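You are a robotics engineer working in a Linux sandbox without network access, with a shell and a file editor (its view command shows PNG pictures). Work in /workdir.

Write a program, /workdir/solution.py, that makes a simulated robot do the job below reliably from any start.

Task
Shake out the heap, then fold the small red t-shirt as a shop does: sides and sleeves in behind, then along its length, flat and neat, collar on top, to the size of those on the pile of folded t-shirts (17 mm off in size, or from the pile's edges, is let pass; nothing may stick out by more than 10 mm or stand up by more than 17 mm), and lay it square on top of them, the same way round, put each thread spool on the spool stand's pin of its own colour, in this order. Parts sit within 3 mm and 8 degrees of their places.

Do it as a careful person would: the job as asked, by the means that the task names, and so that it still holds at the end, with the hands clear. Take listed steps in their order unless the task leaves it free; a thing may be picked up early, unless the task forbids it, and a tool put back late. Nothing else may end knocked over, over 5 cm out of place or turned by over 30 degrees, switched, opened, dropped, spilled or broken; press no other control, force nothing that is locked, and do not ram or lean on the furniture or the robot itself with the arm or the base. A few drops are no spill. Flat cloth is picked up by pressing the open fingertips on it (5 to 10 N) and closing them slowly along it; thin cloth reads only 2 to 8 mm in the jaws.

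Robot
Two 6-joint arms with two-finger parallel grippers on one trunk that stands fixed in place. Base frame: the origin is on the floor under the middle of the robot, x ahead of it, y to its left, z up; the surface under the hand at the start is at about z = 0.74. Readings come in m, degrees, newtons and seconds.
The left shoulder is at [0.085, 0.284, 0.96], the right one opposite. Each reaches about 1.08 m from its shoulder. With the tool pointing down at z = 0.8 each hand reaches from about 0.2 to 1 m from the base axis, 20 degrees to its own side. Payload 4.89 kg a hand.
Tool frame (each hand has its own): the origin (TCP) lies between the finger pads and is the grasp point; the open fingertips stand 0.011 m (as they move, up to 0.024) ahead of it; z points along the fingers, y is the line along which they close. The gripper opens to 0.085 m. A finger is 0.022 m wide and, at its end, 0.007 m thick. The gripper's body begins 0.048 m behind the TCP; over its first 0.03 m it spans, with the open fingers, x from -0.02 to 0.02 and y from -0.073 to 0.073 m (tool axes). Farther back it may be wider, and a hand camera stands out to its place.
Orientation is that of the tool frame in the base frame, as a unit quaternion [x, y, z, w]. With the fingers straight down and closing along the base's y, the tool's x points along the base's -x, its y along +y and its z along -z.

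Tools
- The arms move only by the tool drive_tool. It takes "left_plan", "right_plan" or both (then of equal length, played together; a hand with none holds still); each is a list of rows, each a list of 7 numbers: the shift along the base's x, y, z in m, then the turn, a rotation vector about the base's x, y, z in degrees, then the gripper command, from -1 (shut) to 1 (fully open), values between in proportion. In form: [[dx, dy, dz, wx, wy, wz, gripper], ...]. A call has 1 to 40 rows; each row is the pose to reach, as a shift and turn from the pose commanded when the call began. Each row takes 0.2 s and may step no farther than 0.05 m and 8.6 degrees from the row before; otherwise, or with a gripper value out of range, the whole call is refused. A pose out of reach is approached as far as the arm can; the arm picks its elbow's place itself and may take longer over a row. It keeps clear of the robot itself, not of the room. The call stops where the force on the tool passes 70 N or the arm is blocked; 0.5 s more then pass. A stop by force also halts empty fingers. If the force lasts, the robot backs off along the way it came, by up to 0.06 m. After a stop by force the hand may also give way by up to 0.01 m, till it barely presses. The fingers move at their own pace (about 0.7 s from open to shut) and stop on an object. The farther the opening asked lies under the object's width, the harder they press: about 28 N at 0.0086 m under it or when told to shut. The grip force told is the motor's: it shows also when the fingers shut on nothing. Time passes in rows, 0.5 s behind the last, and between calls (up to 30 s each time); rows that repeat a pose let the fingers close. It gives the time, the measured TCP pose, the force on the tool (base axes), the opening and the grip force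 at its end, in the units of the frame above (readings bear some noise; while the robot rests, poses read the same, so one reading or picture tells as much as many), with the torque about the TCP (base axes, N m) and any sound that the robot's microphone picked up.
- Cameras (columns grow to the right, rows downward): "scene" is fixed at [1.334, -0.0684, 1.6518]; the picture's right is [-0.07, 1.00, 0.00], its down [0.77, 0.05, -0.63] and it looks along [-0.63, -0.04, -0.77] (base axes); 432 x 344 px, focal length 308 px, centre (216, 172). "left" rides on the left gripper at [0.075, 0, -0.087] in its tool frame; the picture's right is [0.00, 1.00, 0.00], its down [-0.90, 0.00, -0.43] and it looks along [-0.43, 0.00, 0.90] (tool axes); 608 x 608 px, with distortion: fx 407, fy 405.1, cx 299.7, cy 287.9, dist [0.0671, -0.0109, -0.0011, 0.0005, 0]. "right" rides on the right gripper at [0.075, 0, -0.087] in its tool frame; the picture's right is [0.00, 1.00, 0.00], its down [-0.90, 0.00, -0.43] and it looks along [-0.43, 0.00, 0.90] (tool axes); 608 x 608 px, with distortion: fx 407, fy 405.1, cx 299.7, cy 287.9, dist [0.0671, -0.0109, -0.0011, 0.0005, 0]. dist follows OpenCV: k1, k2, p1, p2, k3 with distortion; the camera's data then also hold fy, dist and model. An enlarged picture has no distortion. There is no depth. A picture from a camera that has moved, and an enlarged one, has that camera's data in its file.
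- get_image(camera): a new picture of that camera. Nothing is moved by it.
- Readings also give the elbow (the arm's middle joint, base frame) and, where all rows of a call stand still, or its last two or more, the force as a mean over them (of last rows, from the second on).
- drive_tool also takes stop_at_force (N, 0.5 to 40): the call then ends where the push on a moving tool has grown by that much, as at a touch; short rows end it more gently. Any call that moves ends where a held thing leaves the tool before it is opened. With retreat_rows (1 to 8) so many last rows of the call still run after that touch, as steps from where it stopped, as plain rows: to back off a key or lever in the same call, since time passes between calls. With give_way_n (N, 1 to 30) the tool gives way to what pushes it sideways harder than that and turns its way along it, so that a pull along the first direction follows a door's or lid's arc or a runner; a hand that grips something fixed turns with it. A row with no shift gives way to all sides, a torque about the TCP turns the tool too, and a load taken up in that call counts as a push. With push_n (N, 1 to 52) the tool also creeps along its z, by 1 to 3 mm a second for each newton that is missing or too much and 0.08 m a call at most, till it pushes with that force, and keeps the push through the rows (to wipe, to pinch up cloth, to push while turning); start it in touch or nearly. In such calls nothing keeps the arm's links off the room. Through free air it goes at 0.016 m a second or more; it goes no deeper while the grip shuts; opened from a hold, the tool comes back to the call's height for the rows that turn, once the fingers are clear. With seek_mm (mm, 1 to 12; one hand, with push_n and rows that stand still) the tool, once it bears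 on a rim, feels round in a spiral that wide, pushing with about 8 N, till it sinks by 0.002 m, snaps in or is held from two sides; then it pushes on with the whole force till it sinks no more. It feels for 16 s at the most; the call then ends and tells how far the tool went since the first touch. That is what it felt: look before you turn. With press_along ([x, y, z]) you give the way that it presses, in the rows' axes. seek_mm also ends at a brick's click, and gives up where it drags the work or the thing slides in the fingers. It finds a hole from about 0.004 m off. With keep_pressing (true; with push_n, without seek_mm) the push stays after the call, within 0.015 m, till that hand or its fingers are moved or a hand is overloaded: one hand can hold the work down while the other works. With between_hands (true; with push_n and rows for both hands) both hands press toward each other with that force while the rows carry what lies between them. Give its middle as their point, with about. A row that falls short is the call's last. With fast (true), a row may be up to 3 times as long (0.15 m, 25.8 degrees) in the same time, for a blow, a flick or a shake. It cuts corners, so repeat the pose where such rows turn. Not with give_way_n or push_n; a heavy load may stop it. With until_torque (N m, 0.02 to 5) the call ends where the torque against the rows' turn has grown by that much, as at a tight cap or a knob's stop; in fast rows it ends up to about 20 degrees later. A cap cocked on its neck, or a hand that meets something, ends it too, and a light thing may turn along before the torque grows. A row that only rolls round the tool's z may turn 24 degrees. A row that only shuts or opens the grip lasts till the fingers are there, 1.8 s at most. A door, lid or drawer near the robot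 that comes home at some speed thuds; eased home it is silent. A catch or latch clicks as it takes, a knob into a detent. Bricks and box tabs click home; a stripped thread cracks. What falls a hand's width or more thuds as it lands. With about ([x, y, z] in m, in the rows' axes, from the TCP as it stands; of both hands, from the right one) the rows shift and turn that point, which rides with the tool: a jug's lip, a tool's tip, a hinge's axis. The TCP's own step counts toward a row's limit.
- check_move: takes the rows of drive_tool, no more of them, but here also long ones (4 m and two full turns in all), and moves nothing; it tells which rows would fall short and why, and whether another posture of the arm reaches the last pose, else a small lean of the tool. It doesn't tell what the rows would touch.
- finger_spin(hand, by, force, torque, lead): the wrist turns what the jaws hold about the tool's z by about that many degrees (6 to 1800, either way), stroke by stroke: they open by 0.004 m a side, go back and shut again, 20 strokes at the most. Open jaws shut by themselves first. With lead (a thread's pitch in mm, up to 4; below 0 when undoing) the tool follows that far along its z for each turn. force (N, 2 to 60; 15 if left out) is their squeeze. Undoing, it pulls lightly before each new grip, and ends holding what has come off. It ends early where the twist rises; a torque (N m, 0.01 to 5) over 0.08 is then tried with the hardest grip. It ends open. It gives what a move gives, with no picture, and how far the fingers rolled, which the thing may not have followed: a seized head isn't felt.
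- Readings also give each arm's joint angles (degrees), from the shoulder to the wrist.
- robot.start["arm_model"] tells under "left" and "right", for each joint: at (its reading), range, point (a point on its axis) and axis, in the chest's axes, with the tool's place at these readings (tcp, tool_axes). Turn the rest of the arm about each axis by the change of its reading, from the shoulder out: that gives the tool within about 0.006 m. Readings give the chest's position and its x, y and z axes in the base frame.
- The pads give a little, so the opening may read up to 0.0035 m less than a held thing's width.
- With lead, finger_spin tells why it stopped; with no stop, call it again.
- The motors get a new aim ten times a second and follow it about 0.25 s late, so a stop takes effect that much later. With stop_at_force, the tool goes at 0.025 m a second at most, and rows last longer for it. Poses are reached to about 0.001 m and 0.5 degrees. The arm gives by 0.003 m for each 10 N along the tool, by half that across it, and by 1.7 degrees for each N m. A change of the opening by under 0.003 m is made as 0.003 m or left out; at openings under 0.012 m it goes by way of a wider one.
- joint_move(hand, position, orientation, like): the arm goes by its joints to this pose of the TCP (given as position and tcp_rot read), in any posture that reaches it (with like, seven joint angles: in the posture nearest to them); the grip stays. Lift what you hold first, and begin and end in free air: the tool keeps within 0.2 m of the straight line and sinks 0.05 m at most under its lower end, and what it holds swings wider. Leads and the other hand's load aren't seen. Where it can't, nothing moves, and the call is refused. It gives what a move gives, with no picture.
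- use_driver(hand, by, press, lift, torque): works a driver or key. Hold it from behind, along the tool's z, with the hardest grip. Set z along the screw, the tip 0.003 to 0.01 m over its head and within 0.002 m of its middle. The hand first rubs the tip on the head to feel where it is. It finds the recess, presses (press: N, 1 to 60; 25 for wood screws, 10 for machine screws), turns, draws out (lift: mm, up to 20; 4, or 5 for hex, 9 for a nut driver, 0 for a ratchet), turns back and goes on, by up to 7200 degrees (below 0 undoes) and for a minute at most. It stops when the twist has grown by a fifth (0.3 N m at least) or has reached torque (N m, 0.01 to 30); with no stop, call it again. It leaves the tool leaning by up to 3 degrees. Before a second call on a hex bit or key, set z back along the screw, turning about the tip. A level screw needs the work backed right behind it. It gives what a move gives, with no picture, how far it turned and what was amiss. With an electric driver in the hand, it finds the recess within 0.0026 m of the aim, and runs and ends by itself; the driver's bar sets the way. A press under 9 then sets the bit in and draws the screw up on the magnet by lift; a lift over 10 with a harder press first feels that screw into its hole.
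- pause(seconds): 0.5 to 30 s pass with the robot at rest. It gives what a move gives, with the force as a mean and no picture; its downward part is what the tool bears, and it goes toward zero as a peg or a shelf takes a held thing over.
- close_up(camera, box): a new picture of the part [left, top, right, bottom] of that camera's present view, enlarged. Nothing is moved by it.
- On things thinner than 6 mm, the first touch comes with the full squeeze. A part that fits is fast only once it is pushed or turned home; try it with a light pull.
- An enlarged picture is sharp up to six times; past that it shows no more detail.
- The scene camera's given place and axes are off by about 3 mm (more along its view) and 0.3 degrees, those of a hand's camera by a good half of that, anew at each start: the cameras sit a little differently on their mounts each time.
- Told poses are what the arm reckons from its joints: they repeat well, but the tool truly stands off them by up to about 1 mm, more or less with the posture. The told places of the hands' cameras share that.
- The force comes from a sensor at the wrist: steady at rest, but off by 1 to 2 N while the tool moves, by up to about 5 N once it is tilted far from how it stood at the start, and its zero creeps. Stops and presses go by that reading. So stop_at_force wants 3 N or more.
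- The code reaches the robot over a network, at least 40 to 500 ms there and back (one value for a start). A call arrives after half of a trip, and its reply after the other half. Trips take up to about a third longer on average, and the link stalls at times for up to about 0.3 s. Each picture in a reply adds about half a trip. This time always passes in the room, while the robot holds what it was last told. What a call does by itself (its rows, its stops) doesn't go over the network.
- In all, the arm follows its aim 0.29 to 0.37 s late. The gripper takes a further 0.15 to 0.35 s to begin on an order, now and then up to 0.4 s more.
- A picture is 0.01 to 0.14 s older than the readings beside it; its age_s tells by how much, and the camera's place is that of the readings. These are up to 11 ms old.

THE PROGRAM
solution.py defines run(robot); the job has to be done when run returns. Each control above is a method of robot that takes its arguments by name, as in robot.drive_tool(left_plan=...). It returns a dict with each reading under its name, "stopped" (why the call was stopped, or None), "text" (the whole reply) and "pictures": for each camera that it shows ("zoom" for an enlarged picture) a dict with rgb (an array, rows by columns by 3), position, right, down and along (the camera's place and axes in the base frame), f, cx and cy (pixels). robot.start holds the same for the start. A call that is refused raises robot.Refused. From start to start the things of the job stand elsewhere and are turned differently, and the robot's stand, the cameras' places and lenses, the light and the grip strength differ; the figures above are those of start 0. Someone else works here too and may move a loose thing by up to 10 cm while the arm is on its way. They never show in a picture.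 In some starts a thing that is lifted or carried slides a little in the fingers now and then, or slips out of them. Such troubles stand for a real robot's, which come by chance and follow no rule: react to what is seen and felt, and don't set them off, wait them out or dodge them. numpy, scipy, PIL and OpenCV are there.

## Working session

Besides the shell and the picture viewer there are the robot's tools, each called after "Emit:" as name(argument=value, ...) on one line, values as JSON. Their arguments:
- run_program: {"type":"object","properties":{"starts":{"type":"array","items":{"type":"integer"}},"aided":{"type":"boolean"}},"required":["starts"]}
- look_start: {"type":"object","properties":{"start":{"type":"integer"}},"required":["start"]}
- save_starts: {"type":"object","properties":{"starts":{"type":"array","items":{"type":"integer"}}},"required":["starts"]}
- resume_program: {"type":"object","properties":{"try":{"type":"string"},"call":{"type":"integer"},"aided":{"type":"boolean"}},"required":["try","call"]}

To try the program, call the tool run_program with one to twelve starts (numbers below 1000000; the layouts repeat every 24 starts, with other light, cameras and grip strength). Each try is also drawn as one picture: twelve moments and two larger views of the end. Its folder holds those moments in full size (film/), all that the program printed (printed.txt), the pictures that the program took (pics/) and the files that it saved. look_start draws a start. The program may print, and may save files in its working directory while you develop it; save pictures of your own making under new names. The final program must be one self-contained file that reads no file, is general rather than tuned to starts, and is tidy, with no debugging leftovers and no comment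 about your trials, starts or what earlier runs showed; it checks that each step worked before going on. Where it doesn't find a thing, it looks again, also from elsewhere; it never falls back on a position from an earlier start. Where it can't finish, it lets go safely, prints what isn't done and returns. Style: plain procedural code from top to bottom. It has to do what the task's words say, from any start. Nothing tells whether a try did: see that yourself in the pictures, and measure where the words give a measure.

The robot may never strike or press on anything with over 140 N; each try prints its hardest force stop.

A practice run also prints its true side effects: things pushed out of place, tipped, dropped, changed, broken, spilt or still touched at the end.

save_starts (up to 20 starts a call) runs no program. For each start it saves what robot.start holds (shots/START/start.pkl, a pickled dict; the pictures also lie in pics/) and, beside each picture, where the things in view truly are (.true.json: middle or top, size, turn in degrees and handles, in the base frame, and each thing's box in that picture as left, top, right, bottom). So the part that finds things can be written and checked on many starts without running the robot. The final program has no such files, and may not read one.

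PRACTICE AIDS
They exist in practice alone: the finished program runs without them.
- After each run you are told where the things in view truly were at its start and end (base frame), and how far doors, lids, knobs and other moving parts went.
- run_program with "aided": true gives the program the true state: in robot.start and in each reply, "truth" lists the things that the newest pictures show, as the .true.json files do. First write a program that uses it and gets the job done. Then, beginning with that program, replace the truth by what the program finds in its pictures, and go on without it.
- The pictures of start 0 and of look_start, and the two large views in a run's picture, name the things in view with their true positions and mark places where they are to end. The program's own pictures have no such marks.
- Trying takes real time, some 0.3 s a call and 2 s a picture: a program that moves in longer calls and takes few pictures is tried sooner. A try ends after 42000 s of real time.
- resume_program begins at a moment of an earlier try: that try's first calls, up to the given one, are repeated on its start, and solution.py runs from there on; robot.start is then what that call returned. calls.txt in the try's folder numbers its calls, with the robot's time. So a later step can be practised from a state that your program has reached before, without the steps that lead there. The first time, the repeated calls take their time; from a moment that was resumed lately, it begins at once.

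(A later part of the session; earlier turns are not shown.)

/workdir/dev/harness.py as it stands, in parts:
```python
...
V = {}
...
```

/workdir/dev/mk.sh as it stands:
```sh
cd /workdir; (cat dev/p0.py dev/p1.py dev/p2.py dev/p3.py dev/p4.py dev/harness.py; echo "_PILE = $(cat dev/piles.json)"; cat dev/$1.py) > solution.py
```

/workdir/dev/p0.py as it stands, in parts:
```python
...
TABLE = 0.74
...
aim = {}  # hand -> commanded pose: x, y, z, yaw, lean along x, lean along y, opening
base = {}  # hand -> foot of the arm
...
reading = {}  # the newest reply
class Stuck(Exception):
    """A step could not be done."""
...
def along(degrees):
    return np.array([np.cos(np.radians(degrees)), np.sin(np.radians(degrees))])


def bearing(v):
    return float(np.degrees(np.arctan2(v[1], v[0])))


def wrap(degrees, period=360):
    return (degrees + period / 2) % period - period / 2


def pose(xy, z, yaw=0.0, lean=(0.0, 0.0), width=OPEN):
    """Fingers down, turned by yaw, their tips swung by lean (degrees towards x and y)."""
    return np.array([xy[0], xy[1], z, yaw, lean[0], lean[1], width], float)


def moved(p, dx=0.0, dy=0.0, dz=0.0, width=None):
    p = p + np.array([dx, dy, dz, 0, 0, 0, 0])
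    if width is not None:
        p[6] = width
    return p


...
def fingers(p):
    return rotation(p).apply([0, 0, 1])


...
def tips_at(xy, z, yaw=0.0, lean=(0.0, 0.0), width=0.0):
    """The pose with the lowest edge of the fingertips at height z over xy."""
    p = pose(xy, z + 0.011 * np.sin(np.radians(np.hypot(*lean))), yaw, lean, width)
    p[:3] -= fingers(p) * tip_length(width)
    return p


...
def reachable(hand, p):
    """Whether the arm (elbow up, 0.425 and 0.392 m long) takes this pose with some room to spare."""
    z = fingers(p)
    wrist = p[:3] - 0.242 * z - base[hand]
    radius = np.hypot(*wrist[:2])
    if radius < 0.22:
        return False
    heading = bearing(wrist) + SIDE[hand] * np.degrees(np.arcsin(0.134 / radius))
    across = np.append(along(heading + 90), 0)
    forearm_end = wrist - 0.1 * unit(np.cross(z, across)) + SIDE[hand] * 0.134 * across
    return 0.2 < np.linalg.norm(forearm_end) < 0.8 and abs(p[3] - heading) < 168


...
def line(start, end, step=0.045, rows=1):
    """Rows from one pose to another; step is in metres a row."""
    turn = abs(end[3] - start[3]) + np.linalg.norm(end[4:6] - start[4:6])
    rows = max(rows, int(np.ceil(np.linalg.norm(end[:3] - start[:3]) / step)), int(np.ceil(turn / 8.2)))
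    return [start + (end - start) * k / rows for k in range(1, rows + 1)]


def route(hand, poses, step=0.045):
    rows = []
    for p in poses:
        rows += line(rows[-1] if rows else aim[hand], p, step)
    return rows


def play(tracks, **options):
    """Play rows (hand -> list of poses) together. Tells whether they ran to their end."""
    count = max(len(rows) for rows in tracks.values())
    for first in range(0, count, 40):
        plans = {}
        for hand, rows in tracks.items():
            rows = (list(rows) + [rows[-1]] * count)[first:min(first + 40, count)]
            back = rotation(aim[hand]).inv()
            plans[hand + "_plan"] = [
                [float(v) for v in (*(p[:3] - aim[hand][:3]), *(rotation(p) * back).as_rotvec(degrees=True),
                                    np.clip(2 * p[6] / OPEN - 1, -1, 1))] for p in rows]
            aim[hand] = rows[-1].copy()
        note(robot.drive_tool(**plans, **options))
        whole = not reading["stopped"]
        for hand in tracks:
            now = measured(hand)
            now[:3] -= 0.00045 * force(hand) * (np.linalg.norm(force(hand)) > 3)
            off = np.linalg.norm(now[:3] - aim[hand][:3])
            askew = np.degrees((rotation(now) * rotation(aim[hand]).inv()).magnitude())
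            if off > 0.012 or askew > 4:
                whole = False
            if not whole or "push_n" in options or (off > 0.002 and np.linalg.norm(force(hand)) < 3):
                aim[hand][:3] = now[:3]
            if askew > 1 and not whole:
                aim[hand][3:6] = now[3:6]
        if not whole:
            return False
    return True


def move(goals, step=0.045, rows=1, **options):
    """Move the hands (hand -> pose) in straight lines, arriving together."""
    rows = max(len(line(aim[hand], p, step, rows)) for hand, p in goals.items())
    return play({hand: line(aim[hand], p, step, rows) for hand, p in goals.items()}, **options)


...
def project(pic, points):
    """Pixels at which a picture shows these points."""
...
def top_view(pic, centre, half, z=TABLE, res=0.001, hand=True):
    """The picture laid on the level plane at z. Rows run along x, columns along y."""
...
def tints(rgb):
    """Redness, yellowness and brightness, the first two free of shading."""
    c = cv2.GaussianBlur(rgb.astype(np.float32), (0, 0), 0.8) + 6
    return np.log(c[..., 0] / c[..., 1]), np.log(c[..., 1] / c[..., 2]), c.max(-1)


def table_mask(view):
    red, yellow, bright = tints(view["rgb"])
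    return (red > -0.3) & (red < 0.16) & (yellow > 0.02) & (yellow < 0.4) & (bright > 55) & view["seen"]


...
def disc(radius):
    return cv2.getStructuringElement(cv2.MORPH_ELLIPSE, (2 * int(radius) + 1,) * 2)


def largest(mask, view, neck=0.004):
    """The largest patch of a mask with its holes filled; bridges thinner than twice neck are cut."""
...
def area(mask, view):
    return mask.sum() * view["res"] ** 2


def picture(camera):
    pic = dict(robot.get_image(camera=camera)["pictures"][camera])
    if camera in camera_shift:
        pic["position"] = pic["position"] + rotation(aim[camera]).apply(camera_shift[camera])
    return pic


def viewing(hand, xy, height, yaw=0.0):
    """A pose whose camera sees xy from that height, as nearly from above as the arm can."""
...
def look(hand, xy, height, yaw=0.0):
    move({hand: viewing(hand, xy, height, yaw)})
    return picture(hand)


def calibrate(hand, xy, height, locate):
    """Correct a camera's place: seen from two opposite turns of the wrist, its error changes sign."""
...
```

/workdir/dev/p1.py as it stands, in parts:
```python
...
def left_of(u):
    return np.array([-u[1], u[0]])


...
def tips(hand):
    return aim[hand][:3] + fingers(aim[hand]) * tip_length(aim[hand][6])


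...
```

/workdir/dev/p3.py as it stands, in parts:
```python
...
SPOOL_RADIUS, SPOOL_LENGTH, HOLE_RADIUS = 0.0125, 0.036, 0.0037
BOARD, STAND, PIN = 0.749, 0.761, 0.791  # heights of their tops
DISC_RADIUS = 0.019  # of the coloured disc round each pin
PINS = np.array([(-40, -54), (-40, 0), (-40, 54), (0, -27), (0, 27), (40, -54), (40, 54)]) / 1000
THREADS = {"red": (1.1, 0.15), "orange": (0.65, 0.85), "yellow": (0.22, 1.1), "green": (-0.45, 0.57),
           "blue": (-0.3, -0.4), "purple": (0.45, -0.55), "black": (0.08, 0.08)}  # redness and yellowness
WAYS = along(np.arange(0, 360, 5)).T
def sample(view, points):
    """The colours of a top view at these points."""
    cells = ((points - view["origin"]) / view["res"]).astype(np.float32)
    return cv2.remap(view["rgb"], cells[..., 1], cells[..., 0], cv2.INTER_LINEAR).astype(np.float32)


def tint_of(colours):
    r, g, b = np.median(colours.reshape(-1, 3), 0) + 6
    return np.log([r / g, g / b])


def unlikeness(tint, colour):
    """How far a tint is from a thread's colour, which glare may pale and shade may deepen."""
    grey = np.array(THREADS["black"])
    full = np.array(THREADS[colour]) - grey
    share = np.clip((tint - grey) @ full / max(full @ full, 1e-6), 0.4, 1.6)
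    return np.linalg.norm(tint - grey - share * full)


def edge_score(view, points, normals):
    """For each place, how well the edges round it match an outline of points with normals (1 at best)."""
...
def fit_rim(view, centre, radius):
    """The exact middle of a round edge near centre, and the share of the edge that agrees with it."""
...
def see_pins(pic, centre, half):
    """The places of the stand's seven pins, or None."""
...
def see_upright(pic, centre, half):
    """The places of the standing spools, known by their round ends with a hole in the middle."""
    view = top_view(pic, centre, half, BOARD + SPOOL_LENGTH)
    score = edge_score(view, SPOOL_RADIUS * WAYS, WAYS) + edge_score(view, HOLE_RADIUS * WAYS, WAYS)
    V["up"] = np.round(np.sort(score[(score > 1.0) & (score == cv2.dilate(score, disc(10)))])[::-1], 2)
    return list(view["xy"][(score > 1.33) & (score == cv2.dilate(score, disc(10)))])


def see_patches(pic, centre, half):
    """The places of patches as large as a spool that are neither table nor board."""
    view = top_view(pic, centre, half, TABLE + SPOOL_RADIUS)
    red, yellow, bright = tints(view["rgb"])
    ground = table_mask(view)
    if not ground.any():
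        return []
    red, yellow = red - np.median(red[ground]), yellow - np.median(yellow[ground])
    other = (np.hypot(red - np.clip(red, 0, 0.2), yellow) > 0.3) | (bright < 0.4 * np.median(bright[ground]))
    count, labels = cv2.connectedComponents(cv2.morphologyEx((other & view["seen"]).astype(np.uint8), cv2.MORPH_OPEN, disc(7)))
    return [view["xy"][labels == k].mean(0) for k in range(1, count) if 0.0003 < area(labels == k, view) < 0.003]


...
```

```bash
cd /workdir; grep -v TRUTH runs/011_start21/log.txt | grep -B14 -A8 "^sought" | sed 's/drive_tool//; s/real=[0-9]* //; s/np.float64//g' | cut -c1-230; grep -v TRUTH runs/011_start21/log.txt | grep -A26 "^lying 0.84" | tail -12 | sed 's/drive_tool//; s/real=[0-9]* //; s/np.float64//g' | cut -c1-200
```

```text
spool [0.492  0.3913] 1.0 [1.74] [array([-0. ,  0.3])]
#75  t=122.0 rows=3 l[0.4922, 0.3911, 0.8229] w=0.0400 F=[0.1, -0.4, 0.1] 
#76  t=124.2 rows=1 l[0.4923, 0.3911, 0.7878] w=0.0400 F=[-0.3, 0.4, 0.6] 
#77  t=125.5 rows=1 l[0.4924, 0.3911, 0.788] w=0.0251 F=[0.0, 0.2, 0.5] 
#78  t=127.0 rows=3 l[0.4923, 0.3908, 0.8536] w=0.0251 F=[-0.2, 0.1, -0.8] 
#79 get_image t=None {'camera': 'left'}
colour blue [-0.36 -0.39] [((0.06), 'blue'), ((0.63), 'purple')]
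#80  t=130.2 rows=11 l[0.8017, 0.3115, 0.8583] w=0.0251 F=[-0.8, 0.9, -0.4] 
#81 get_image t=None {'camera': 'left'}
pins 0.75 [(1.0), (0.74), (0.99), (1.0), (1.0), (0.71), (0.85)] 3
#82  t=132.9 rows=3 l[0.7477, 0.3127, 0.8444] w=0.0251 F=[-0.4, 0.4, -0.4] 
#83  t=134.7 rows=2 l[0.7476, 0.3125, 0.8261] w=0.0251 F=[0.3, 0.0, -0.7] stopped in row 2 (left hand): the force on the tool changed by as much as was asked; the commanded pose now lies on the row's line, as far along as the tool
inserted to 0.8024
#84  t=154.5 rows=2 l[0.7409, 0.3117, 0.8012] w=0.0245 F=[-0.8, -4.9, 4.9] the left tool went since the first touch: [-0.0063, -0.0008, -0.0004]
sought to [-5.900e-03  6.000e-04  7.753e-01]
#85  t=156.9 rows=4 l[0.7397, 0.3134, 0.8696] w=0.0363 F=[0.1, 0.0, 0.1] 
#86  t=158.9 rows=6 l[0.6432, 0.2848, 1.0789] w=0.0853 F=[-0.8, 1.2, -0.3] 
#87 get_image t=None {'camera': 'left'}
overview 0.72 [1.77 1.69 1.54 1.52]
filled {1, 3, 5, 6} upright [] patches [[0.513, 0.228], [0.579, 0.45], [0.614, 0.31], [0.812, 0.402]]
#88  t=161.6 rows=6 l[0.6321, 0.4494, 0.8791] w=0.0853 F=[-0.9, 0.7, -0.2] 
#89 get_image t=None {'camera': 'left'}
lying 0.84 (array([0.58020188, 0.45060907]), 96)
#103  t=195.5 rows=4 l[0.5689, 0.0321, 0.8404] w=0.0505 F=[1.7, -1.0, -0.8] 
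#104  t=198.8 rows=13 l[0.6318, 0.0453, 0.8589] w=0.0853 F=[-1.0, 0.7, -0.7] 
#105 get_image t=None {'camera': 'left'}
spool [0.577  0.0423] 1.0 [1.75] [array([-1. , -2.7])]
#106  t=200.6 rows=3 l[0.5764, 0.0424, 0.8227] w=0.0403 F=[-0.1, 0.3, -0.3] 
#107  t=202.8 rows=1 l[0.5765, 0.0425, 0.7874] w=0.0403 F=[0.1, -0.2, -0.1] 
#108  t=204.4 rows=1 l[0.5766, 0.0425, 0.7875] w=0.0245 F=[-0.3, 0.1, 0.1] 
#109  t=205.8 rows=3 l[0.5764, 0.0427, 0.854] w=0.0245 F=[0.0, 0.3, -1.1] 
#110 get_image t=None {'camera': 'left'}
colour yellow [0.31 1.61] [((0.02), 'yellow'), ((0.72), 'orange')]
#111  t=209.0 rows=11 l[0.7544, 0.2846, 0.8587] w=0.0245 F=[-0.8, 0.8, -0.5] 
#112 get_image t=None {'camera': 'left'}
```

```bash
cd /workdir; ls runs/011_start21/pics/*.png | sed -n 22,34p | tr '\n' ' '; grep -v TRUTH runs/011_start21/log.txt | grep -n "get_image" | sed -n 18,28p | cut -c1-20 | tr '\n' ' '; python3 - <<'E'
import glob,cv2,numpy as np,re
log=[l for l in open('runs/011_start21/log.txt') if 'get_image' in l]
fs=sorted(glob.glob('runs/011_start21/pics/*.png'))[3:]
idx={int(re.match(r'#(\d+)',l).group(1)):f for l,f in zip(log,fs)}
ims=[cv2.imread(idx[k]) for k in (79,81)]
print(idx[79],idx[81])
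cv2.imwrite('view/m.png',np.hstack(ims))
E
```

```text
runs/011_start21/pics/068_left.png runs/011_start21/pics/070_left.png runs/011_start21/pics/077_left.png runs/011_start21/pics/079_left.png runs/011_start21/pics/085_left.png runs/011_start21/pics/090_left.png runs/011_start21/pics/092_left.png runs/011_start21/pics/098_left.png runs/011_start21/pics/101_left.png runs/011_start21/pics/108_left.png runs/011_start21/pics/110_left.png runs/011_start21/pics/120_left.png runs/011_start21/pics/130_left.png 66:#49 get_image t=N 72:#54 get_image t=N 75:#56 get_image t=N 82:#61 get_image t=N 86:#63 get_image t=N 92:#68 get_image t=N 97:#72 get_image t=N 101:#74 get_image t= 107:#79 get_image t= 110:#81 get_image t= 119:#87 get_image t= runs/011_start21/pics/098_left.png runs/011_start21/pics/101_left.png
```

View /workdir/view/m.png

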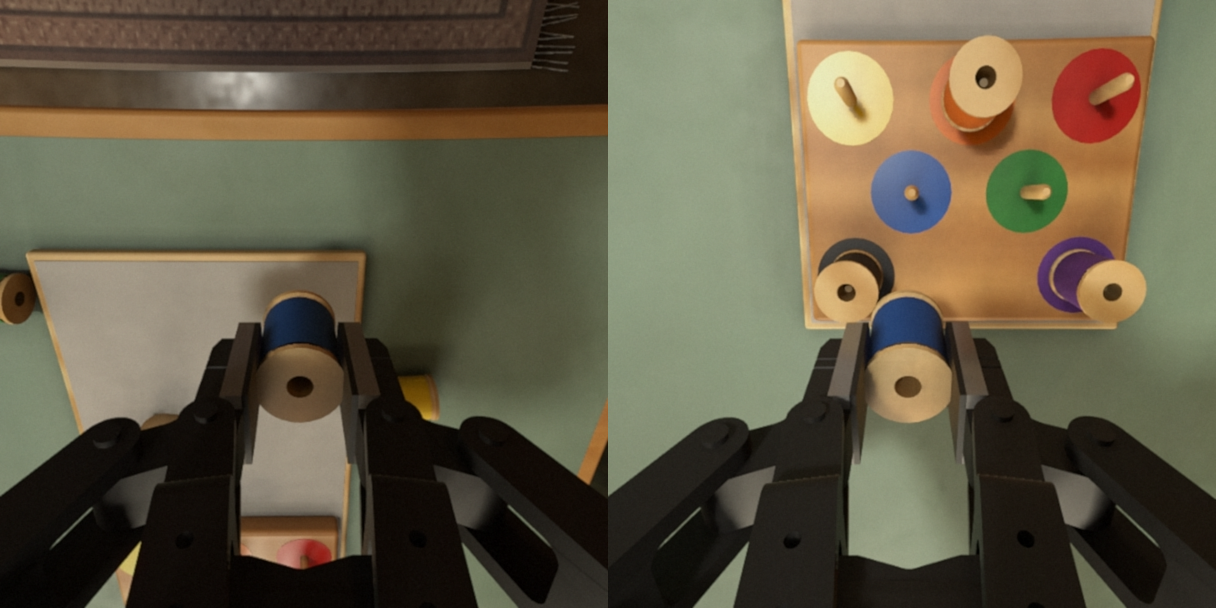

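```bash
cd /workdir; python3 - <<'E'
s=open('dev/p0.py').read()
s=s.replace("return 0.2 < np.linalg.norm(forearm_end) < 0.8","return 0.175 < np.linalg.norm(forearm_end) < 0.8")
open('dev/p0.py','w').write(s)
s=open('dev/p3.py').read()
s=s.replace("0.749, 0.761, 0.791","0.749, 0.762, 0.791")
i,j=s.index('def see_patches'),len(s)
s=s[:i]+'''def see_patches(pic, centre, half, pins):
    """The places of patches as large as a spool that are neither table, board nor stand."""
    view = top_view(pic, centre, half, TABLE + SPOOL_RADIUS)
    ground = largest(table_mask(view), view)
    if not ground.any():
        return []
    free = np.zeros(ground.shape, np.uint8)
    cv2.fillConvexPoly(free, cv2.convexHull(cv2.findNonZero(ground.astype(np.uint8))), 1)
    middle, size, turn = cv2.minAreaRect(((pins - view["origin"]) / view["res"])[:, ::-1].astype(np.float32))
    cv2.fillConvexPoly(free, cv2.boxPoints((middle, np.add(size, 0.054 / view["res"]), turn)).astype(np.int32), 0)
    red, yellow, bright = tints(view["rgb"])
    red, yellow = red - np.median(red[ground]), yellow - np.median(yellow[ground])
    other = (np.hypot(red - np.clip(red, 0, 0.2), yellow) > 0.3) | (bright < 0.4 * np.median(bright[ground]))
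    count, labels = cv2.connectedComponents(cv2.morphologyEx(free * (other & view["seen"]), cv2.MORPH_OPEN, disc(6)))
    return [view["xy"][labels == k].mean(0) for k in range(1, count) if 0.00025 < area(labels == k, view) < 0.003]


def see_lying(pic, centre, half, foot):
    """Middle and bearing of the axis of a spool that lies near centre, seen from straight above, or None."""
    view = top_view(pic, centre, half, foot + SPOOL_RADIUS)
    marks = [(a, b, 0, 1) for a in np.linspace(-0.017, 0.017, 24) for b in (-SPOOL_RADIUS, SPOOL_RADIUS)]
    marks += [(a, b, 1, 0) for a in (-0.0183, -0.015, 0.015, 0.0183) for b in np.linspace(-0.01, 0.01, 12)]
    marks, best, found = np.array(marks), 0.5, None
    for turn in range(0, 180, 3):
        axes = np.array([along(turn), along(turn + 90)])
        score = edge_score(view, marks[:, :2] @ axes, marks[:, 2:] @ axes)
        if score.max() > best:
            best, found = score.max(), (view["xy"].reshape(-1, 2)[score.argmax()], turn)
    V["lying"] = round(float(best), 2)
    return found


def held_tint():
    """The tint of the thread between the left hand's fingers."""
    pic, ahead = picture("left"), along(aim["left"][3])
    points = [(*(b * left_of(ahead) - 0.0115 * ahead), z)
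              for b in np.linspace(-0.004, 0.004, 7) for z in np.linspace(-0.006, 0.006, 7)]
    pixels = project(pic, tips("left") + points).astype(int)
    return tint_of(pic["rgb"][pixels[:, 1], pixels[:, 0]])
'''
open('dev/p3.py','w').write(s)
E
cat > dev/p4.py <<'E'


# ---------------------------------------------------------------- putting the spools on their pins

CARRY = 0.83  # height of the fingertips at which a held spool clears the others
LOOKS = [(0, 0), (0, -0.2), (0.2, 0), (0, 0.15), (-0.08, 0), (0.25, -0.25), (0, -0.4)]  # from the spools' corner


def touch_down(p):
    """Lower the left hand gently to a pose. Tells whether it got there without meeting anything."""
    return move({"left": p}, stop_at_force=4)


def holds(size=2 * SPOOL_RADIUS):
    return size - 0.005 < reading["left_width"] < size + 0.003


def release(opening):
    p = moved(aim["left"], width=opening)
    play({"left": [p] + line(p, moved(p, dz=0.07), 0.025)})


def take(p, opening, size=2 * SPOOL_RADIUS):
    """Shut the fingers on a spool at a pose. Where that fails they open and rise again."""
    down = moved(p, width=opening)
    play({"left": route("left", [moved(down, dz=0.075), moved(down, dz=0.035)])})
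    if touch_down(down):
        play({"left": [moved(p, width=0.0)]})
        if holds(size):
            return True
    release(opening)
    return False


def clearest(place, grips, opening, things):
    """Of the grips (yaw, height of the tips) the first whose fingers keep clear of things (place, radius)."""
    def clearance(p):
        corners = [place + side * (opening / 2 + 0.005) * along(p[3] + 90) + edge * along(p[3])
                   for side in (-1, 1) for edge in (-0.007, 0.007)]
        return min([0.012] + [np.linalg.norm(corner - at) - radius for corner in corners for at, radius in things])

    poses = [tips_at(place, z, yaw, -lean * along(yaw)) for lean in sorted(range(-30, 41, 5), key=abs) for yaw, z in grips]
    return max((p for p in poses if reachable("left", p)), key=clearance, default=None)


def carrying(grip, xy, z, yaw):
    """The pose that has the tips at xy, z and holds a thing as level as it was in the pose grip."""
    return tips_at(xy, z, yaw, (grip[4:6] @ along(grip[3])) * along(yaw))


def on_stand(stand, place):
    return cv2.pointPolygonTest(cv2.convexHull(stand["pins"].astype(np.float32)), tuple(map(float, place)), True) > -0.025


def find_stand(room):
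    """The stand's pins and their colours. The left camera is calibrated on it."""
    for offset in LOOKS:
        centre = room["spools"] + offset
        pics = [look("left", centre, 0.44)]
        pins = see_pins(pics[0], centre, 0.28)
        if pins is None:
            continue
        middle = lambda places: None if places is None else places.mean(0)
        pics += calibrate("left", pins.mean(0), 0.22, lambda pic: middle(see_pins(pic, pins.mean(0), 0.2)))
        seen = []
        for pic in pics:
            places = see_pins(pic, pins.mean(0), 0.2)
            if places is not None:
                view = top_view(pic, places.mean(0), 0.11, STAND)
                seen.append([tint_of(sample(view, (place + 0.014 * WAYS)[None])) for place in places])
        deepest = [max(looks, key=lambda tint: np.linalg.norm(tint - THREADS["black"])) for looks in zip(*seen)]
        order = linear_sum_assignment([[unlikeness(tint, colour) for colour in THREADS] for tint in deepest])[1]
        log("discs", [(list(THREADS)[k], np.round(t, 2).tolist()) for k, t in zip(order, deepest)], camera_shift)
        return {"pins": pins, "colours": [list(THREADS)[k] for k in order], "filled": set(), "missed": set()}
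    raise Stuck("the spool stand is not to be seen")


def look_over_spools(stand, centre):
    """Bring the stand's record up to date, and list the loose spools that stand and those that may lie."""
    pic = look("left", centre, 0.44)
    pins = see_pins(pic, centre, 0.28)
    upright = see_upright(pic, centre, 0.34)
    log("overview", V["stand"], V["up"])
    if pins is not None:
        stand["pins"] = pins
    patches = [place for place in see_patches(pic, centre, 0.34, stand["pins"])
               if all(np.linalg.norm(place - other) > 0.025 for other in upright)]
    eye = pic["position"]
    for k in list(stand["filled"]):
        top = eye[:2] + (stand["pins"][k] - eye[:2]) * (1 + (STAND - BOARD) / (eye[2] - STAND - SPOOL_LENGTH))
        others = [place for place in upright if np.linalg.norm(place - top) > 0.006]
        if pins is not None and len(others) == len(upright):
            stand["filled"].remove(k)
        upright = others
    return upright, patches


def fetch_lying(stand, place, axis, others, spot, across, by_sides):
    """Lay a lying spool at the spot, with its axis across. Tells whether it was brought there."""
    foot = STAND if on_stand(stand, place) else TABLE
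    things = [(other, 0.017) for other in others]
    for k, pin in enumerate(stand["pins"]):
        things.append((pin, 0.028 if foot == TABLE else SPOOL_RADIUS if k in stand["filled"] else HOLE_RADIUS))
    grips = [(wrap(axis + 90, 180), foot + 0.01), (wrap(axis, 180), foot + 0.006)]
    grip = clearest(place, grips[by_sides:], 0.05, things)
    if grip is None:
        return False
    by_ends = grip[3] == grips[0][0]
    size = SPOOL_LENGTH if by_ends else 2 * SPOOL_RADIUS
    if not take(grip, size + 0.013, size):
        return False
    down = carrying(grip, spot, TABLE + 0.001, across - 90 * by_ends)
    brought = play({"left": route("left", [moved(grip, dz=0.065), moved(down, dz=0.08), moved(down, dz=0.03)], 0.03)})
    if brought:
        touch_down(down)
    release(size + 0.013)
    return brought


def stand_up(room, stand, place, axis, others, by_sides):
    """Bring a lying spool to the free lane and tip it upright there. Tells where it stands, or None."""
    spot = np.array([max(room["near"] + 0.15, 0.52), room["left"] - 0.15])
    across = bearing(spot - base["left"][:2]) + 90
    if not fetch_lying(stand, place, axis, others, spot, across, by_sides):
        return None
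    found = see_lying(look("left", spot, 0.24, aim["left"][3]), spot, 0.05, TABLE)
    log("lying again", V["lying"], found, spot, across)
    if found is None or abs(wrap(found[1] - across, 180)) > 25:
        return None
    place, yaw = found[0], across + wrap(found[1] - across, 180)
    ahead = along(yaw)
    grip, down = tips_at(place - 0.006 * ahead, TABLE + 0.0025, yaw, -50 * ahead), tips_at(place, TABLE + 0.001, yaw, 40 * ahead)
    if not take(grip, 0.05):
        return None
    if play({"left": route("left", [moved(grip, dz=0.04), moved(down, dz=0.045), moved(down, dz=0.018)], 0.02)}):
        touch_down(down)
    release(0.05)
    return place


def thread_on(stand, k, grip):
    """Lower the held spool over a pin; one that was missed before is felt for. Tells whether it went on."""
    for _ in range(3):
        above = moved(viewing("left", stand["pins"][k], 0.22), width=0.0)
        pins = see_pins(picture("left"), stand["pins"][k], 0.2) if move({"left": above}, 0.03) and holds() else None
        if pins is None:
            return False
        shift, stand["pins"] = np.linalg.norm(pins[k] - stand["pins"][k]), pins
        if shift < 0.015:
            break
    at = lambda z: carrying(grip, stand["pins"][k], z, 0.0)
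    if not play({"left": route("left", [at(CARRY), at(PIN + 0.03)], 0.03)}):
        return False
    touch_down(at(STAND + 0.01))
    log("inserted to", round(tips("left")[2], 4))
    if tips("left")[2] > PIN + 0.004 and holds() and k in stand["missed"]:
        play({"left": [aim["left"]] * 2}, push_n=5, seek_mm=4)
        log("sought to", np.round(tips("left") - [*pins[k], 0], 4))
    if tips("left")[2] > PIN + 0.004:
        stand["missed"].add(k)
        return False
    return True


def put_spool(stand, place, others):
    """Take a standing spool and put it on the pin of its colour."""
    pic = look("left", place, 0.22)
    near = sorted(see_upright(pic, place, 0.06), key=lambda seen: np.linalg.norm(seen - place))
    if not near:
        return
    place = fit_rim(top_view(pic, near[0], 0.03, BOARD + SPOOL_LENGTH, 0.0005), near[0], SPOOL_RADIUS)[0]
    things = [(other, SPOOL_RADIUS) for other in [*stand["pins"], *others] if np.linalg.norm(other - place) > 0.012]
    z = (STAND if on_stand(stand, place) else BOARD) + 0.015
    grip = clearest(place, [(yaw, z) for yaw in sorted(range(-90, 91, 15), key=abs)], 0.04, things)
    if grip is None or not take(grip, 0.04):
        return
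    if move({"left": carrying(grip, place, CARRY, grip[3])}, 0.025):
        tint = held_tint()
        k = min(set(range(len(PINS))) - stand["filled"], key=lambda k: unlikeness(tint, stand["colours"][k]))
        log("colour", stand["colours"][k], np.round(tint, 2), sorted((round(unlikeness(tint, c), 2), c) for c in THREADS)[:2], "grip", np.round(grip[3:6]))
        if thread_on(stand, k, grip):
            stand["filled"].add(k)
            release(0.036)
            return
    if holds():  # set it back, to take it afresh
        back = [carrying(grip, tips("left")[:2], CARRY, aim["left"][3]), carrying(grip, place, CARRY, grip[3]), moved(grip, dz=0.02)]
        if play({"left": route("left", back, 0.03)}):
            touch_down(moved(grip, dz=-0.012))
    release(0.04)


def put_spools(room):
    room["spools"] = np.array([room["near"] + 0.16, room["left"] + 0.09])
    stand, misses, blanks = find_stand(room), 0, []
    for attempt in range(36):
        upright, patches = look_over_spools(stand, room["spools"] + LOOKS[misses % len(LOOKS)])
        patches = [place for place in patches if all(np.linalg.norm(place - blank) > 0.015 for blank in blanks)]
        log("filled", stand["filled"], "upright", np.round(upright, 3).tolist(), "patches", np.round(patches, 3).tolist())
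        if len(stand["filled"]) == len(PINS):
            return
        if upright:
            place = min(upright, key=lambda place: np.linalg.norm(place - stand["pins"].mean(0)))
            put_spool(stand, place, upright + patches)
            continue
        if patches:
            blanks.append(patches.pop(attempt % len(patches)))
            found = see_lying(look("left", blanks[-1], 0.24), blanks[-1], 0.05, TABLE)
        else:  # a spool that has slipped may lie between the pins
            misses += 1
            middle = stand["pins"].mean(0)
            found = see_lying(look("left", middle, 0.3), middle, 0.11, STAND) if misses % len(LOOKS) == 1 else None
        log("lying", V["lying"], found)
        if found:
            misses, blanks = 0, [blank for blank in blanks if np.linalg.norm(blank - found[0]) > 0.04]
            place = stand_up(room, stand, *found, patches, attempt % 3 == 2)
            if place is not None:
                put_spool(stand, place, patches)
    missing = [colour for k, colour in enumerate(stand["colours"]) if k not in stand["filled"]]
    raise Stuck("these spools are not on their pins: " + ", ".join(missing))
E
python3 dev/grid.py 009 3laid,4flat,6flat 9 220 0.85
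```

```text
(no output)
```

View /workdir/view/m.png

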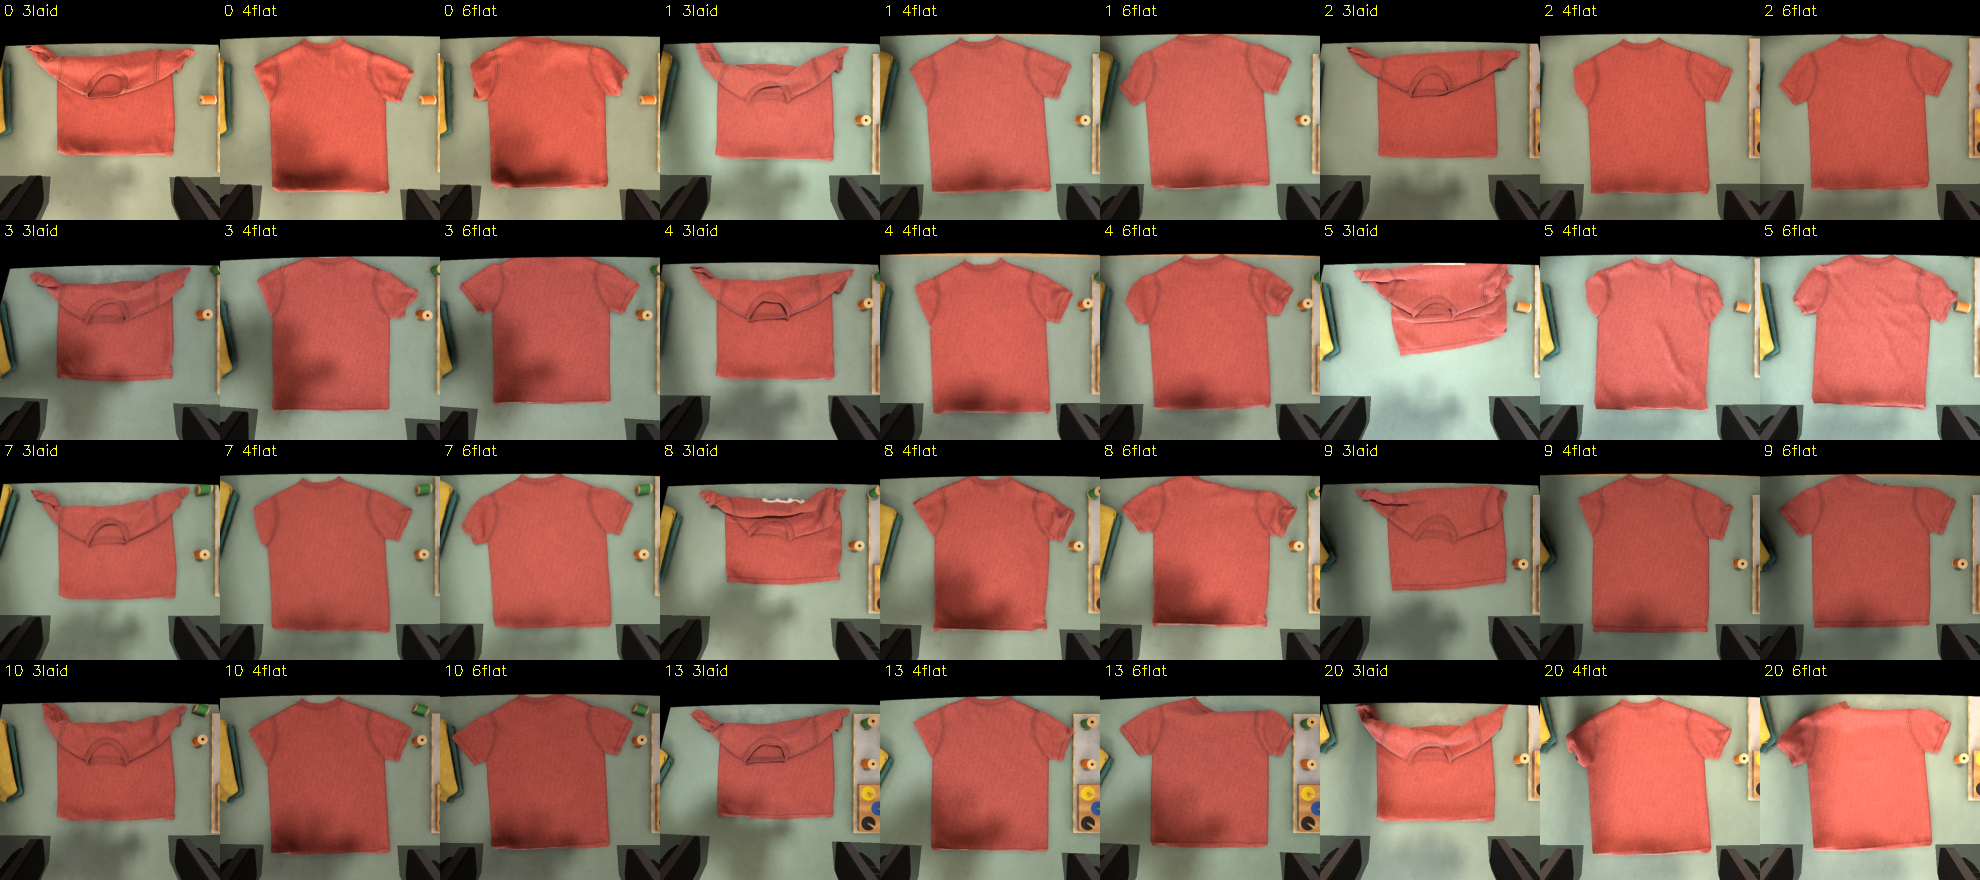

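```bash
cd /workdir; python3 dev/grid.py 009 9shifted,Astrip,Cpacket,Itop,Jend 10 200 0.8; cat dev/endstate.py; python3 dev/endstate.py 009 1
```

```text
import sys,glob,re,json,ast,numpy as np
P=json.load(open('dev/piles.json'))
for d in sorted(glob.glob(f'runs/{sys.argv[1]}_*'),key=lambda d:int(re.findall(r'\d+',d)[-1])):
    s=int(re.findall(r'\d+',d)[-1]); px,py,pa=P[str(s%24)]
    u=np.array([np.cos(np.radians(pa)),np.sin(np.radians(pa))]); v=np.array([-u[1],u[0]])
    ls=[l for l in open(d+'/log.txt') if 'TRUTH' in l]
    for l in ls[-int(sys.argv[2]):]:
        m=re.search(r'own (.*) neck (.*) open (.*) top (.*) corners (.*)',l)
        own,neck,op,top,cor=[ast.literal_eval(x) for x in m.groups()]
        f=lambda p:(int(round((np.array(p[:2])-[px,py])@u*1000)),int(round((np.array(p[:2])-[px,py])@v*1000)))
        print(s,'top',round((top-0.782)*1000),'neck',f(neck),'corners',sorted(f(c) for c in cor),'hem',[f(c) for c in own[:2]],'cuffs',[f(c) for c in own[2:]],op)
0 top 34 neck (109, -36) corners [(-114, -76), (-85, 88), (109, 68), (110, -91)] hem [(101, 59), (69, -15)] cuffs [(35, -11), (33, -57)] 0.27
1 top 30 neck (110, -17) corners [(-111, -80), (-103, 80), (106, -86), (107, 74)] hem [(87, 14), (84, -31)] cuffs [(28, 74), (35, -73)] 0.26
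2 top 35 neck (119, -1) corners [(-114, -69), (-87, 86), (96, 127), (110, -91)] hem [(84, 98), (60, -85)] cuffs [(44, 45), (105, 32)] 0.32
3 top 30 neck (121, -5) corners [(-113, -79), (-109, 81), (124, -79), (132, 63)] hem [(58, 28), (48, -18)] cuffs [(62, 60), (50, -62)] 0.28
4 top 39 neck (109, -3) corners [(-115, -73), (-108, 83), (103, -81), (110, 76)] hem [(71, 31), (70, -71)] cuffs [(9, 29), (19, -71)] 0.27
5 top 32 neck (115, -16) corners [(-105, -85), (-96, 89), (103, -103), (118, 72)] hem [(79, 40), (74, -82)] cuffs [(35, 34), (43, -57)] 0.29
7 top 32 neck (85, -1) corners [(-121, -74), (-113, 77), (85, -80), (86, 77)] hem [(100, 28), (59, -32)] cuffs [(-13, 47), (-12, -69)] 0.25
8 top 35 neck (120, -14) corners [(-110, -83), (-107, 87), (89, 76), (122, -85)] hem [(47, 34), (36, -21)] cuffs [(51, 65), (44, -50)] 0.28
9 top 36 neck (118, -21) corners [(-115, -70), (-101, 86), (109, 68), (121, -80)] hem [(45, 27), (48, 4)] cuffs [(50, 68), (61, -48)] 0.27
10 top 32 neck (112, -20) corners [(-114, -72), (-84, 74), (95, -105), (119, 67)] hem [(116, 55), (61, -45)] cuffs [(52, 47), (46, -82)] 0.26
13 top 39 neck (117, -35) corners [(-112, -62), (-85, 87), (100, 59), (123, -87)] hem [(75, 43), (33, -30)] cuffs [(32, 81), (49, -40)] 0.26
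20 top 38 neck (103, 10) corners [(-107, -73), (-107, 85), (82, 81), (101, -82)] hem [(62, 21), (62, -44)] cuffs [(24, 47), (39, -72)] 0.26
```

View /workdir/view/m.png

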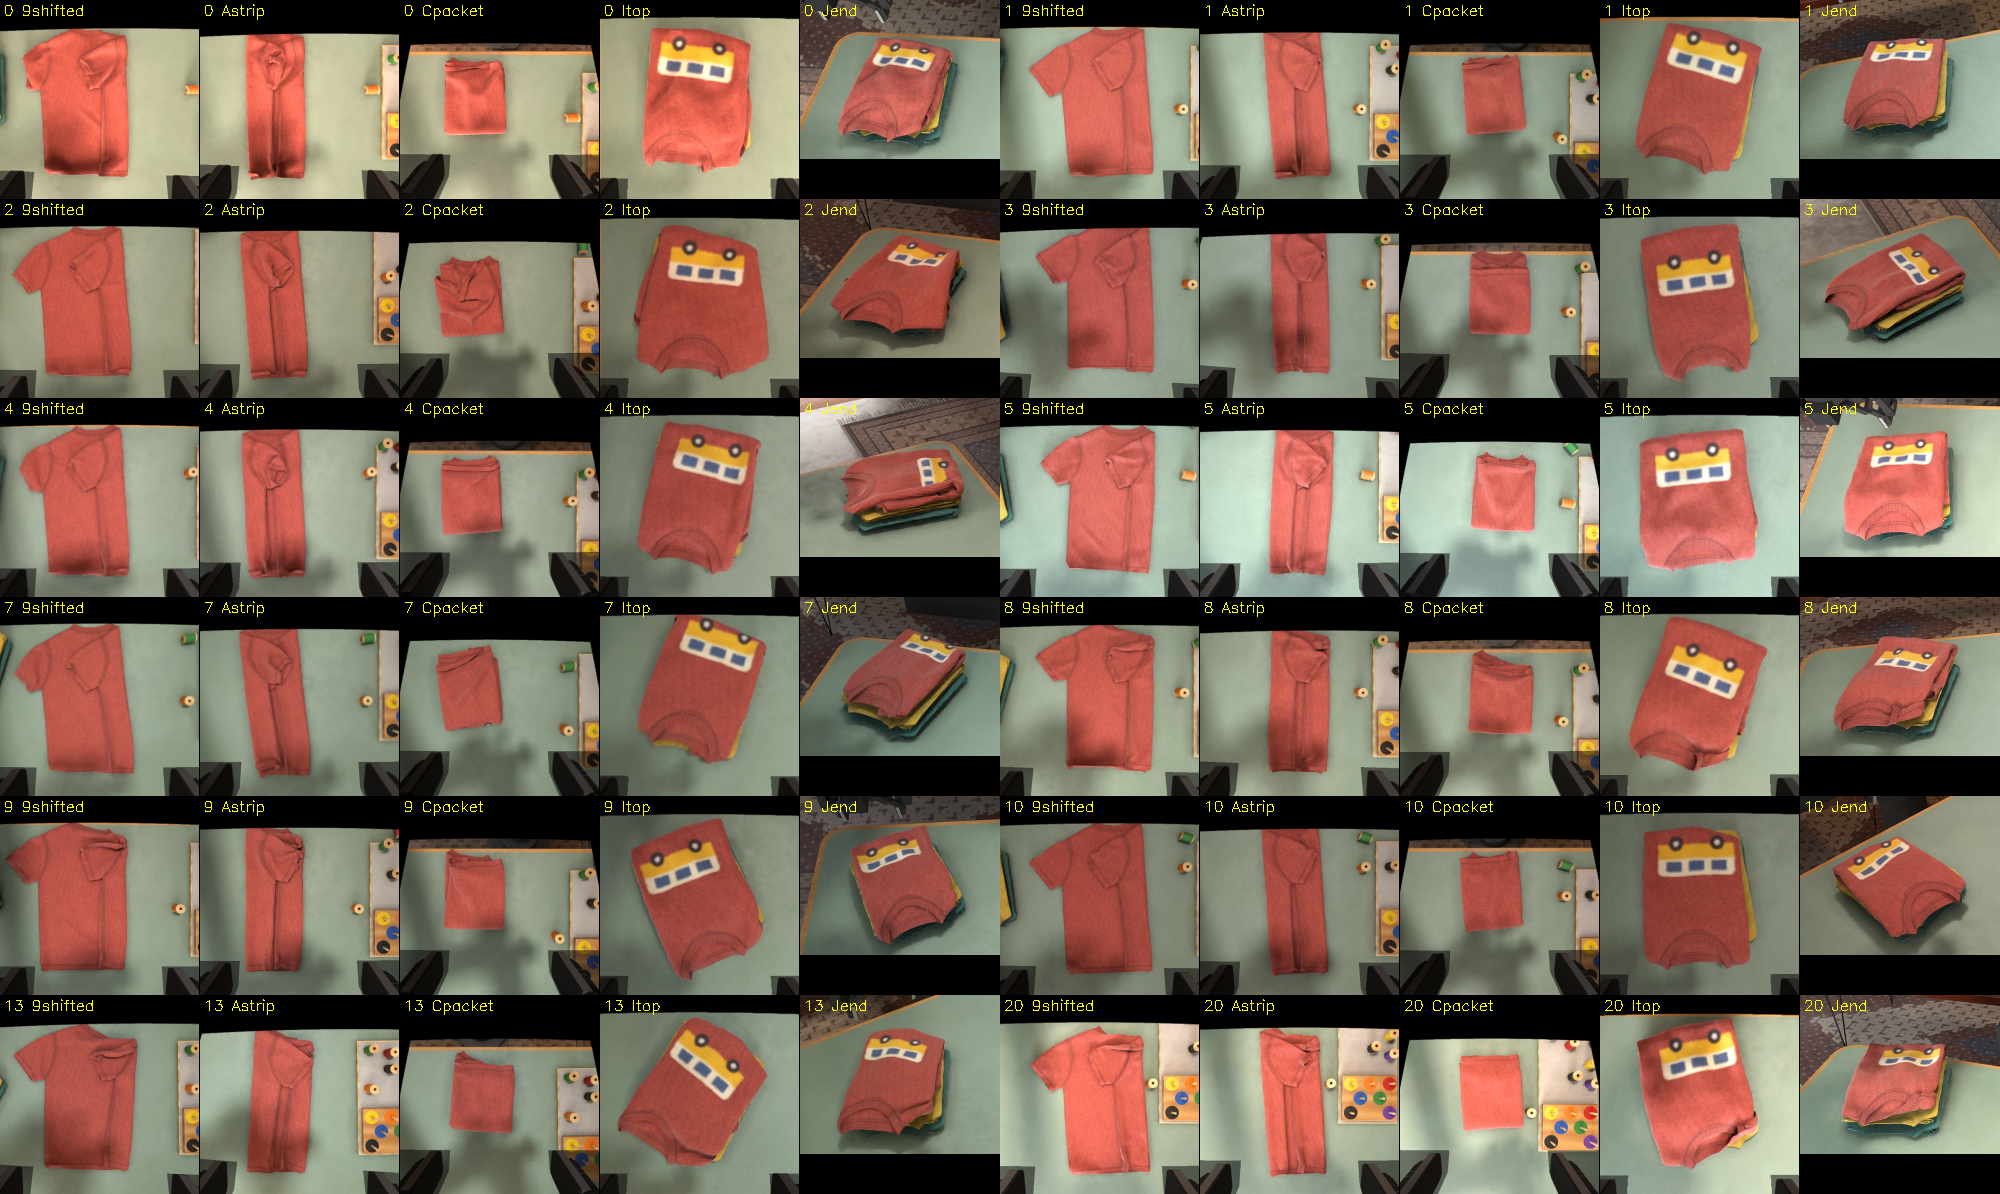

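```bash
cd /workdir; for s in 0 1 2 3 4 5 7 8 9 10 13 20; do echo -n "$s: "; grep -v TRUTH runs/009_start$s/log.txt | grep -B1 "^held" | grep -v "^held\|^--" | python3 -c "
import sys,re
print(' | '.join(' '.join('%.1f/%d'%(float(w)*1000,float(f.split(',')[2])) for w,f in re.findall(r'w=([\d.]+) F=\[([^\]]*)\]',l)) for l in sys.stdin))"; done; grep -h "^shape\|^strip\|^packet" runs/009_start{1,10}/log.txt | sed 's/np.float64//g; s/array//g' | cut -c1-200;  for s in 0 1 2 3 4 5 7 8 9 10 13 20; do grep -v TRUTH runs/009_start$s/log.txt | grep -A3 "^held \['left', 'right'\]" | sed -n 3p | grep -o "[lr]\[[^]]*\]\|stopped" | tr '\n' ' '; echo; done
```

```text
0: 2.1/4 | 2.9/0 4.4/0 | 6.8/3 8.1/3 | 2.3/0 2.3/4 | 2.9/2 | 2.3/1 | 2.9/3 | 2.3/2 | 6.8/2 4.7/6 | 5.2/2
1: 2.0/2 | 3.2/1 3.6/0 | 3.2/3 3.6/3 | 2.4/3 2.4/5 | 2.8/2 | 2.4/1 | 2.4/3 6.0/5 | 2.0/3 | 4.1/4 | 4.8/6 4.3/6 | 4.8/1
2: 1.9/6 | 4.3/0 3.1/0 | 6.7/3 4.3/3 | 4.3/2 3.1/3 | 4.8/4 | 5.3/4 | 1.9/5 | 2.4/3 | 1.2/6 1.7/9 | 2.4/1 4.3/0
3: 1.5/3 | 4.0/0 2.7/0 | 2.5/3 2.5/2 | 2.7/2 3.2/2 | 2.5/4 | 2.7/2 | 5.5/3 6.0/5 | 2.0/2 | 2.7/1 | 4.7/4 2.5/3 | 5.3/1
4: 1.9/6 | 3.3/0 3.0/0 | 7.0/2 4.1/2 | 3.0/3 2.2/5 | 3.3/3 | 4.8/2 | 3.0/3 | 2.2/5 | 1.5/5 4.1/8 | 4.8/1
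5: 1.7/6 | 6.1/2 4.1/2 | 2.3/3 2.3/4 | 2.9/3 3.2/5 | 4.9/5 | 3.2/3 | 3.2/4 5.2/5 | 4.1/3 | 4.9/4 | 7.2/5 6.4/6 | 5.5/-1 4.9/0
7: 2.0/5 | 3.2/0 3.2/0 | 5.3/3 4.0/3 | 2.0/3 2.5/3 | 3.5/3 | 4.0/2 | 2.5/5 | 5.3/3 | 4.0/5 2.7/6 | 5.3/1
8: 2.4/4 | 4.9/4 2.8/-2 | 3.2/3 3.2/2 | 2.4/3 2.8/5 | 4.9/2 | 2.4/2 | 3.2/5 6.3/2 | 1.8/3 | 2.4/2 | 5.9/6 2.4/4 | 4.9/1
9: 3.6/6 | 6.8/4 4.0/1 | 4.8/3 2.4/2 | 2.8/3 3.6/6 | 4.4/3 | 2.4/2 | 2.0/2 | 2.4/2 | 4.4/4 4.0/5 | 5.2/1
10: 2.3/3 | 4.3/1 2.9/0 | 6.8/2 3.6/2 | 2.3/2 2.0/7 | 2.9/2 | 2.3/2 | 3.6/2 4.3/5 | 2.0/3 | 4.9/3 | 5.2/4 3.2/3 | 3.6/1
13: 2.3/4 | 4.3/0 2.7/0 | 7.0/2 5.5/1 | 3.1/3 2.7/5 | 2.7/4 | 3.5/2 | 2.3/1 | 2.3/2 | 6.2/4 6.2/2 | 5.9/0
20: 3.4/6 | 3.0/0 3.4/0 | 2.7/2 3.4/5 | 2.3/3 2.7/3 | 3.4/4 | 3.4/3 | 4.9/3 6.1/9 | 1.9/2 | 2.3/4 | 2.7/3 2.3/7 | 5.7/2
shape {'length': (0.43609163298252535), 'width': (0.3280509925607143)} u 3.9514736227573874 cuff {'left': ([0.097, 0.247]), 'right': ([ 0.131, -0.236])}
shape {'length': (0.4386635182093858), 'width': (0.24816840450819228)} u 4.771765907901329 cuff {'left': ([0.021, 0.128]), 'right': ([ 0.105, -0.214])}
strip 0.4286109450350188 0.16474199897344505
packet 0.2179027012538366 0.16696007434158766
shape {'length': (0.4371432694063417), 'width': (0.3281277754373085)} u 3.354047557900093 cuff {'left': ([0.094, 0.248]), 'right': ([ 0.106, -0.256])}
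shape {'length': (0.4406784922541438), 'width': (0.24671955233844914)} u 4.25159485298018 cuff {'left': ([0.014, 0.124]), 'right': ([ 0.099, -0.211])}
strip 0.4291815934398314 0.166784011294336
packet 0.21789061353905126 0.1650279849456041
l[0.8001, 0.1401, 1.1139] r[0.8002, -0.3303, 1.1134] 
l[0.7045, 0.0602, 1.1142] r[0.7046, -0.4101, 1.1133] 
l[0.65, 0.265, 1.1138] r[0.6496, -0.2046, 1.1135] 
l[0.7998, 0.1949, 1.1138] r[0.8002, -0.2752, 1.1136] 
l[0.7051, 0.1042, 1.114] r[0.7046, -0.3648, 1.1132] 
l[0.6494, 0.249, 1.1133] r[0.6501, -0.2195, 1.1134] 
l[0.6492, 0.1499, 1.1138] r[0.6503, -0.3196, 1.1137] 
l[0.7999, 0.1636, 1.1142] r[0.7997, -0.3037, 1.1138] stopped 
l[0.6548, 0.0041, 1.1137] r[0.655, -0.4642, 1.1138] 
l[0.7048, 0.21, 1.1135] r[0.7051, -0.26, 1.1139] 
l[0.7551, 0.3043, 1.1138] r[0.7549, -0.1651, 1.1135] 
l[0.6502, -0.0856, 1.1137] r[0.6501, -0.555, 1.1138] 
```

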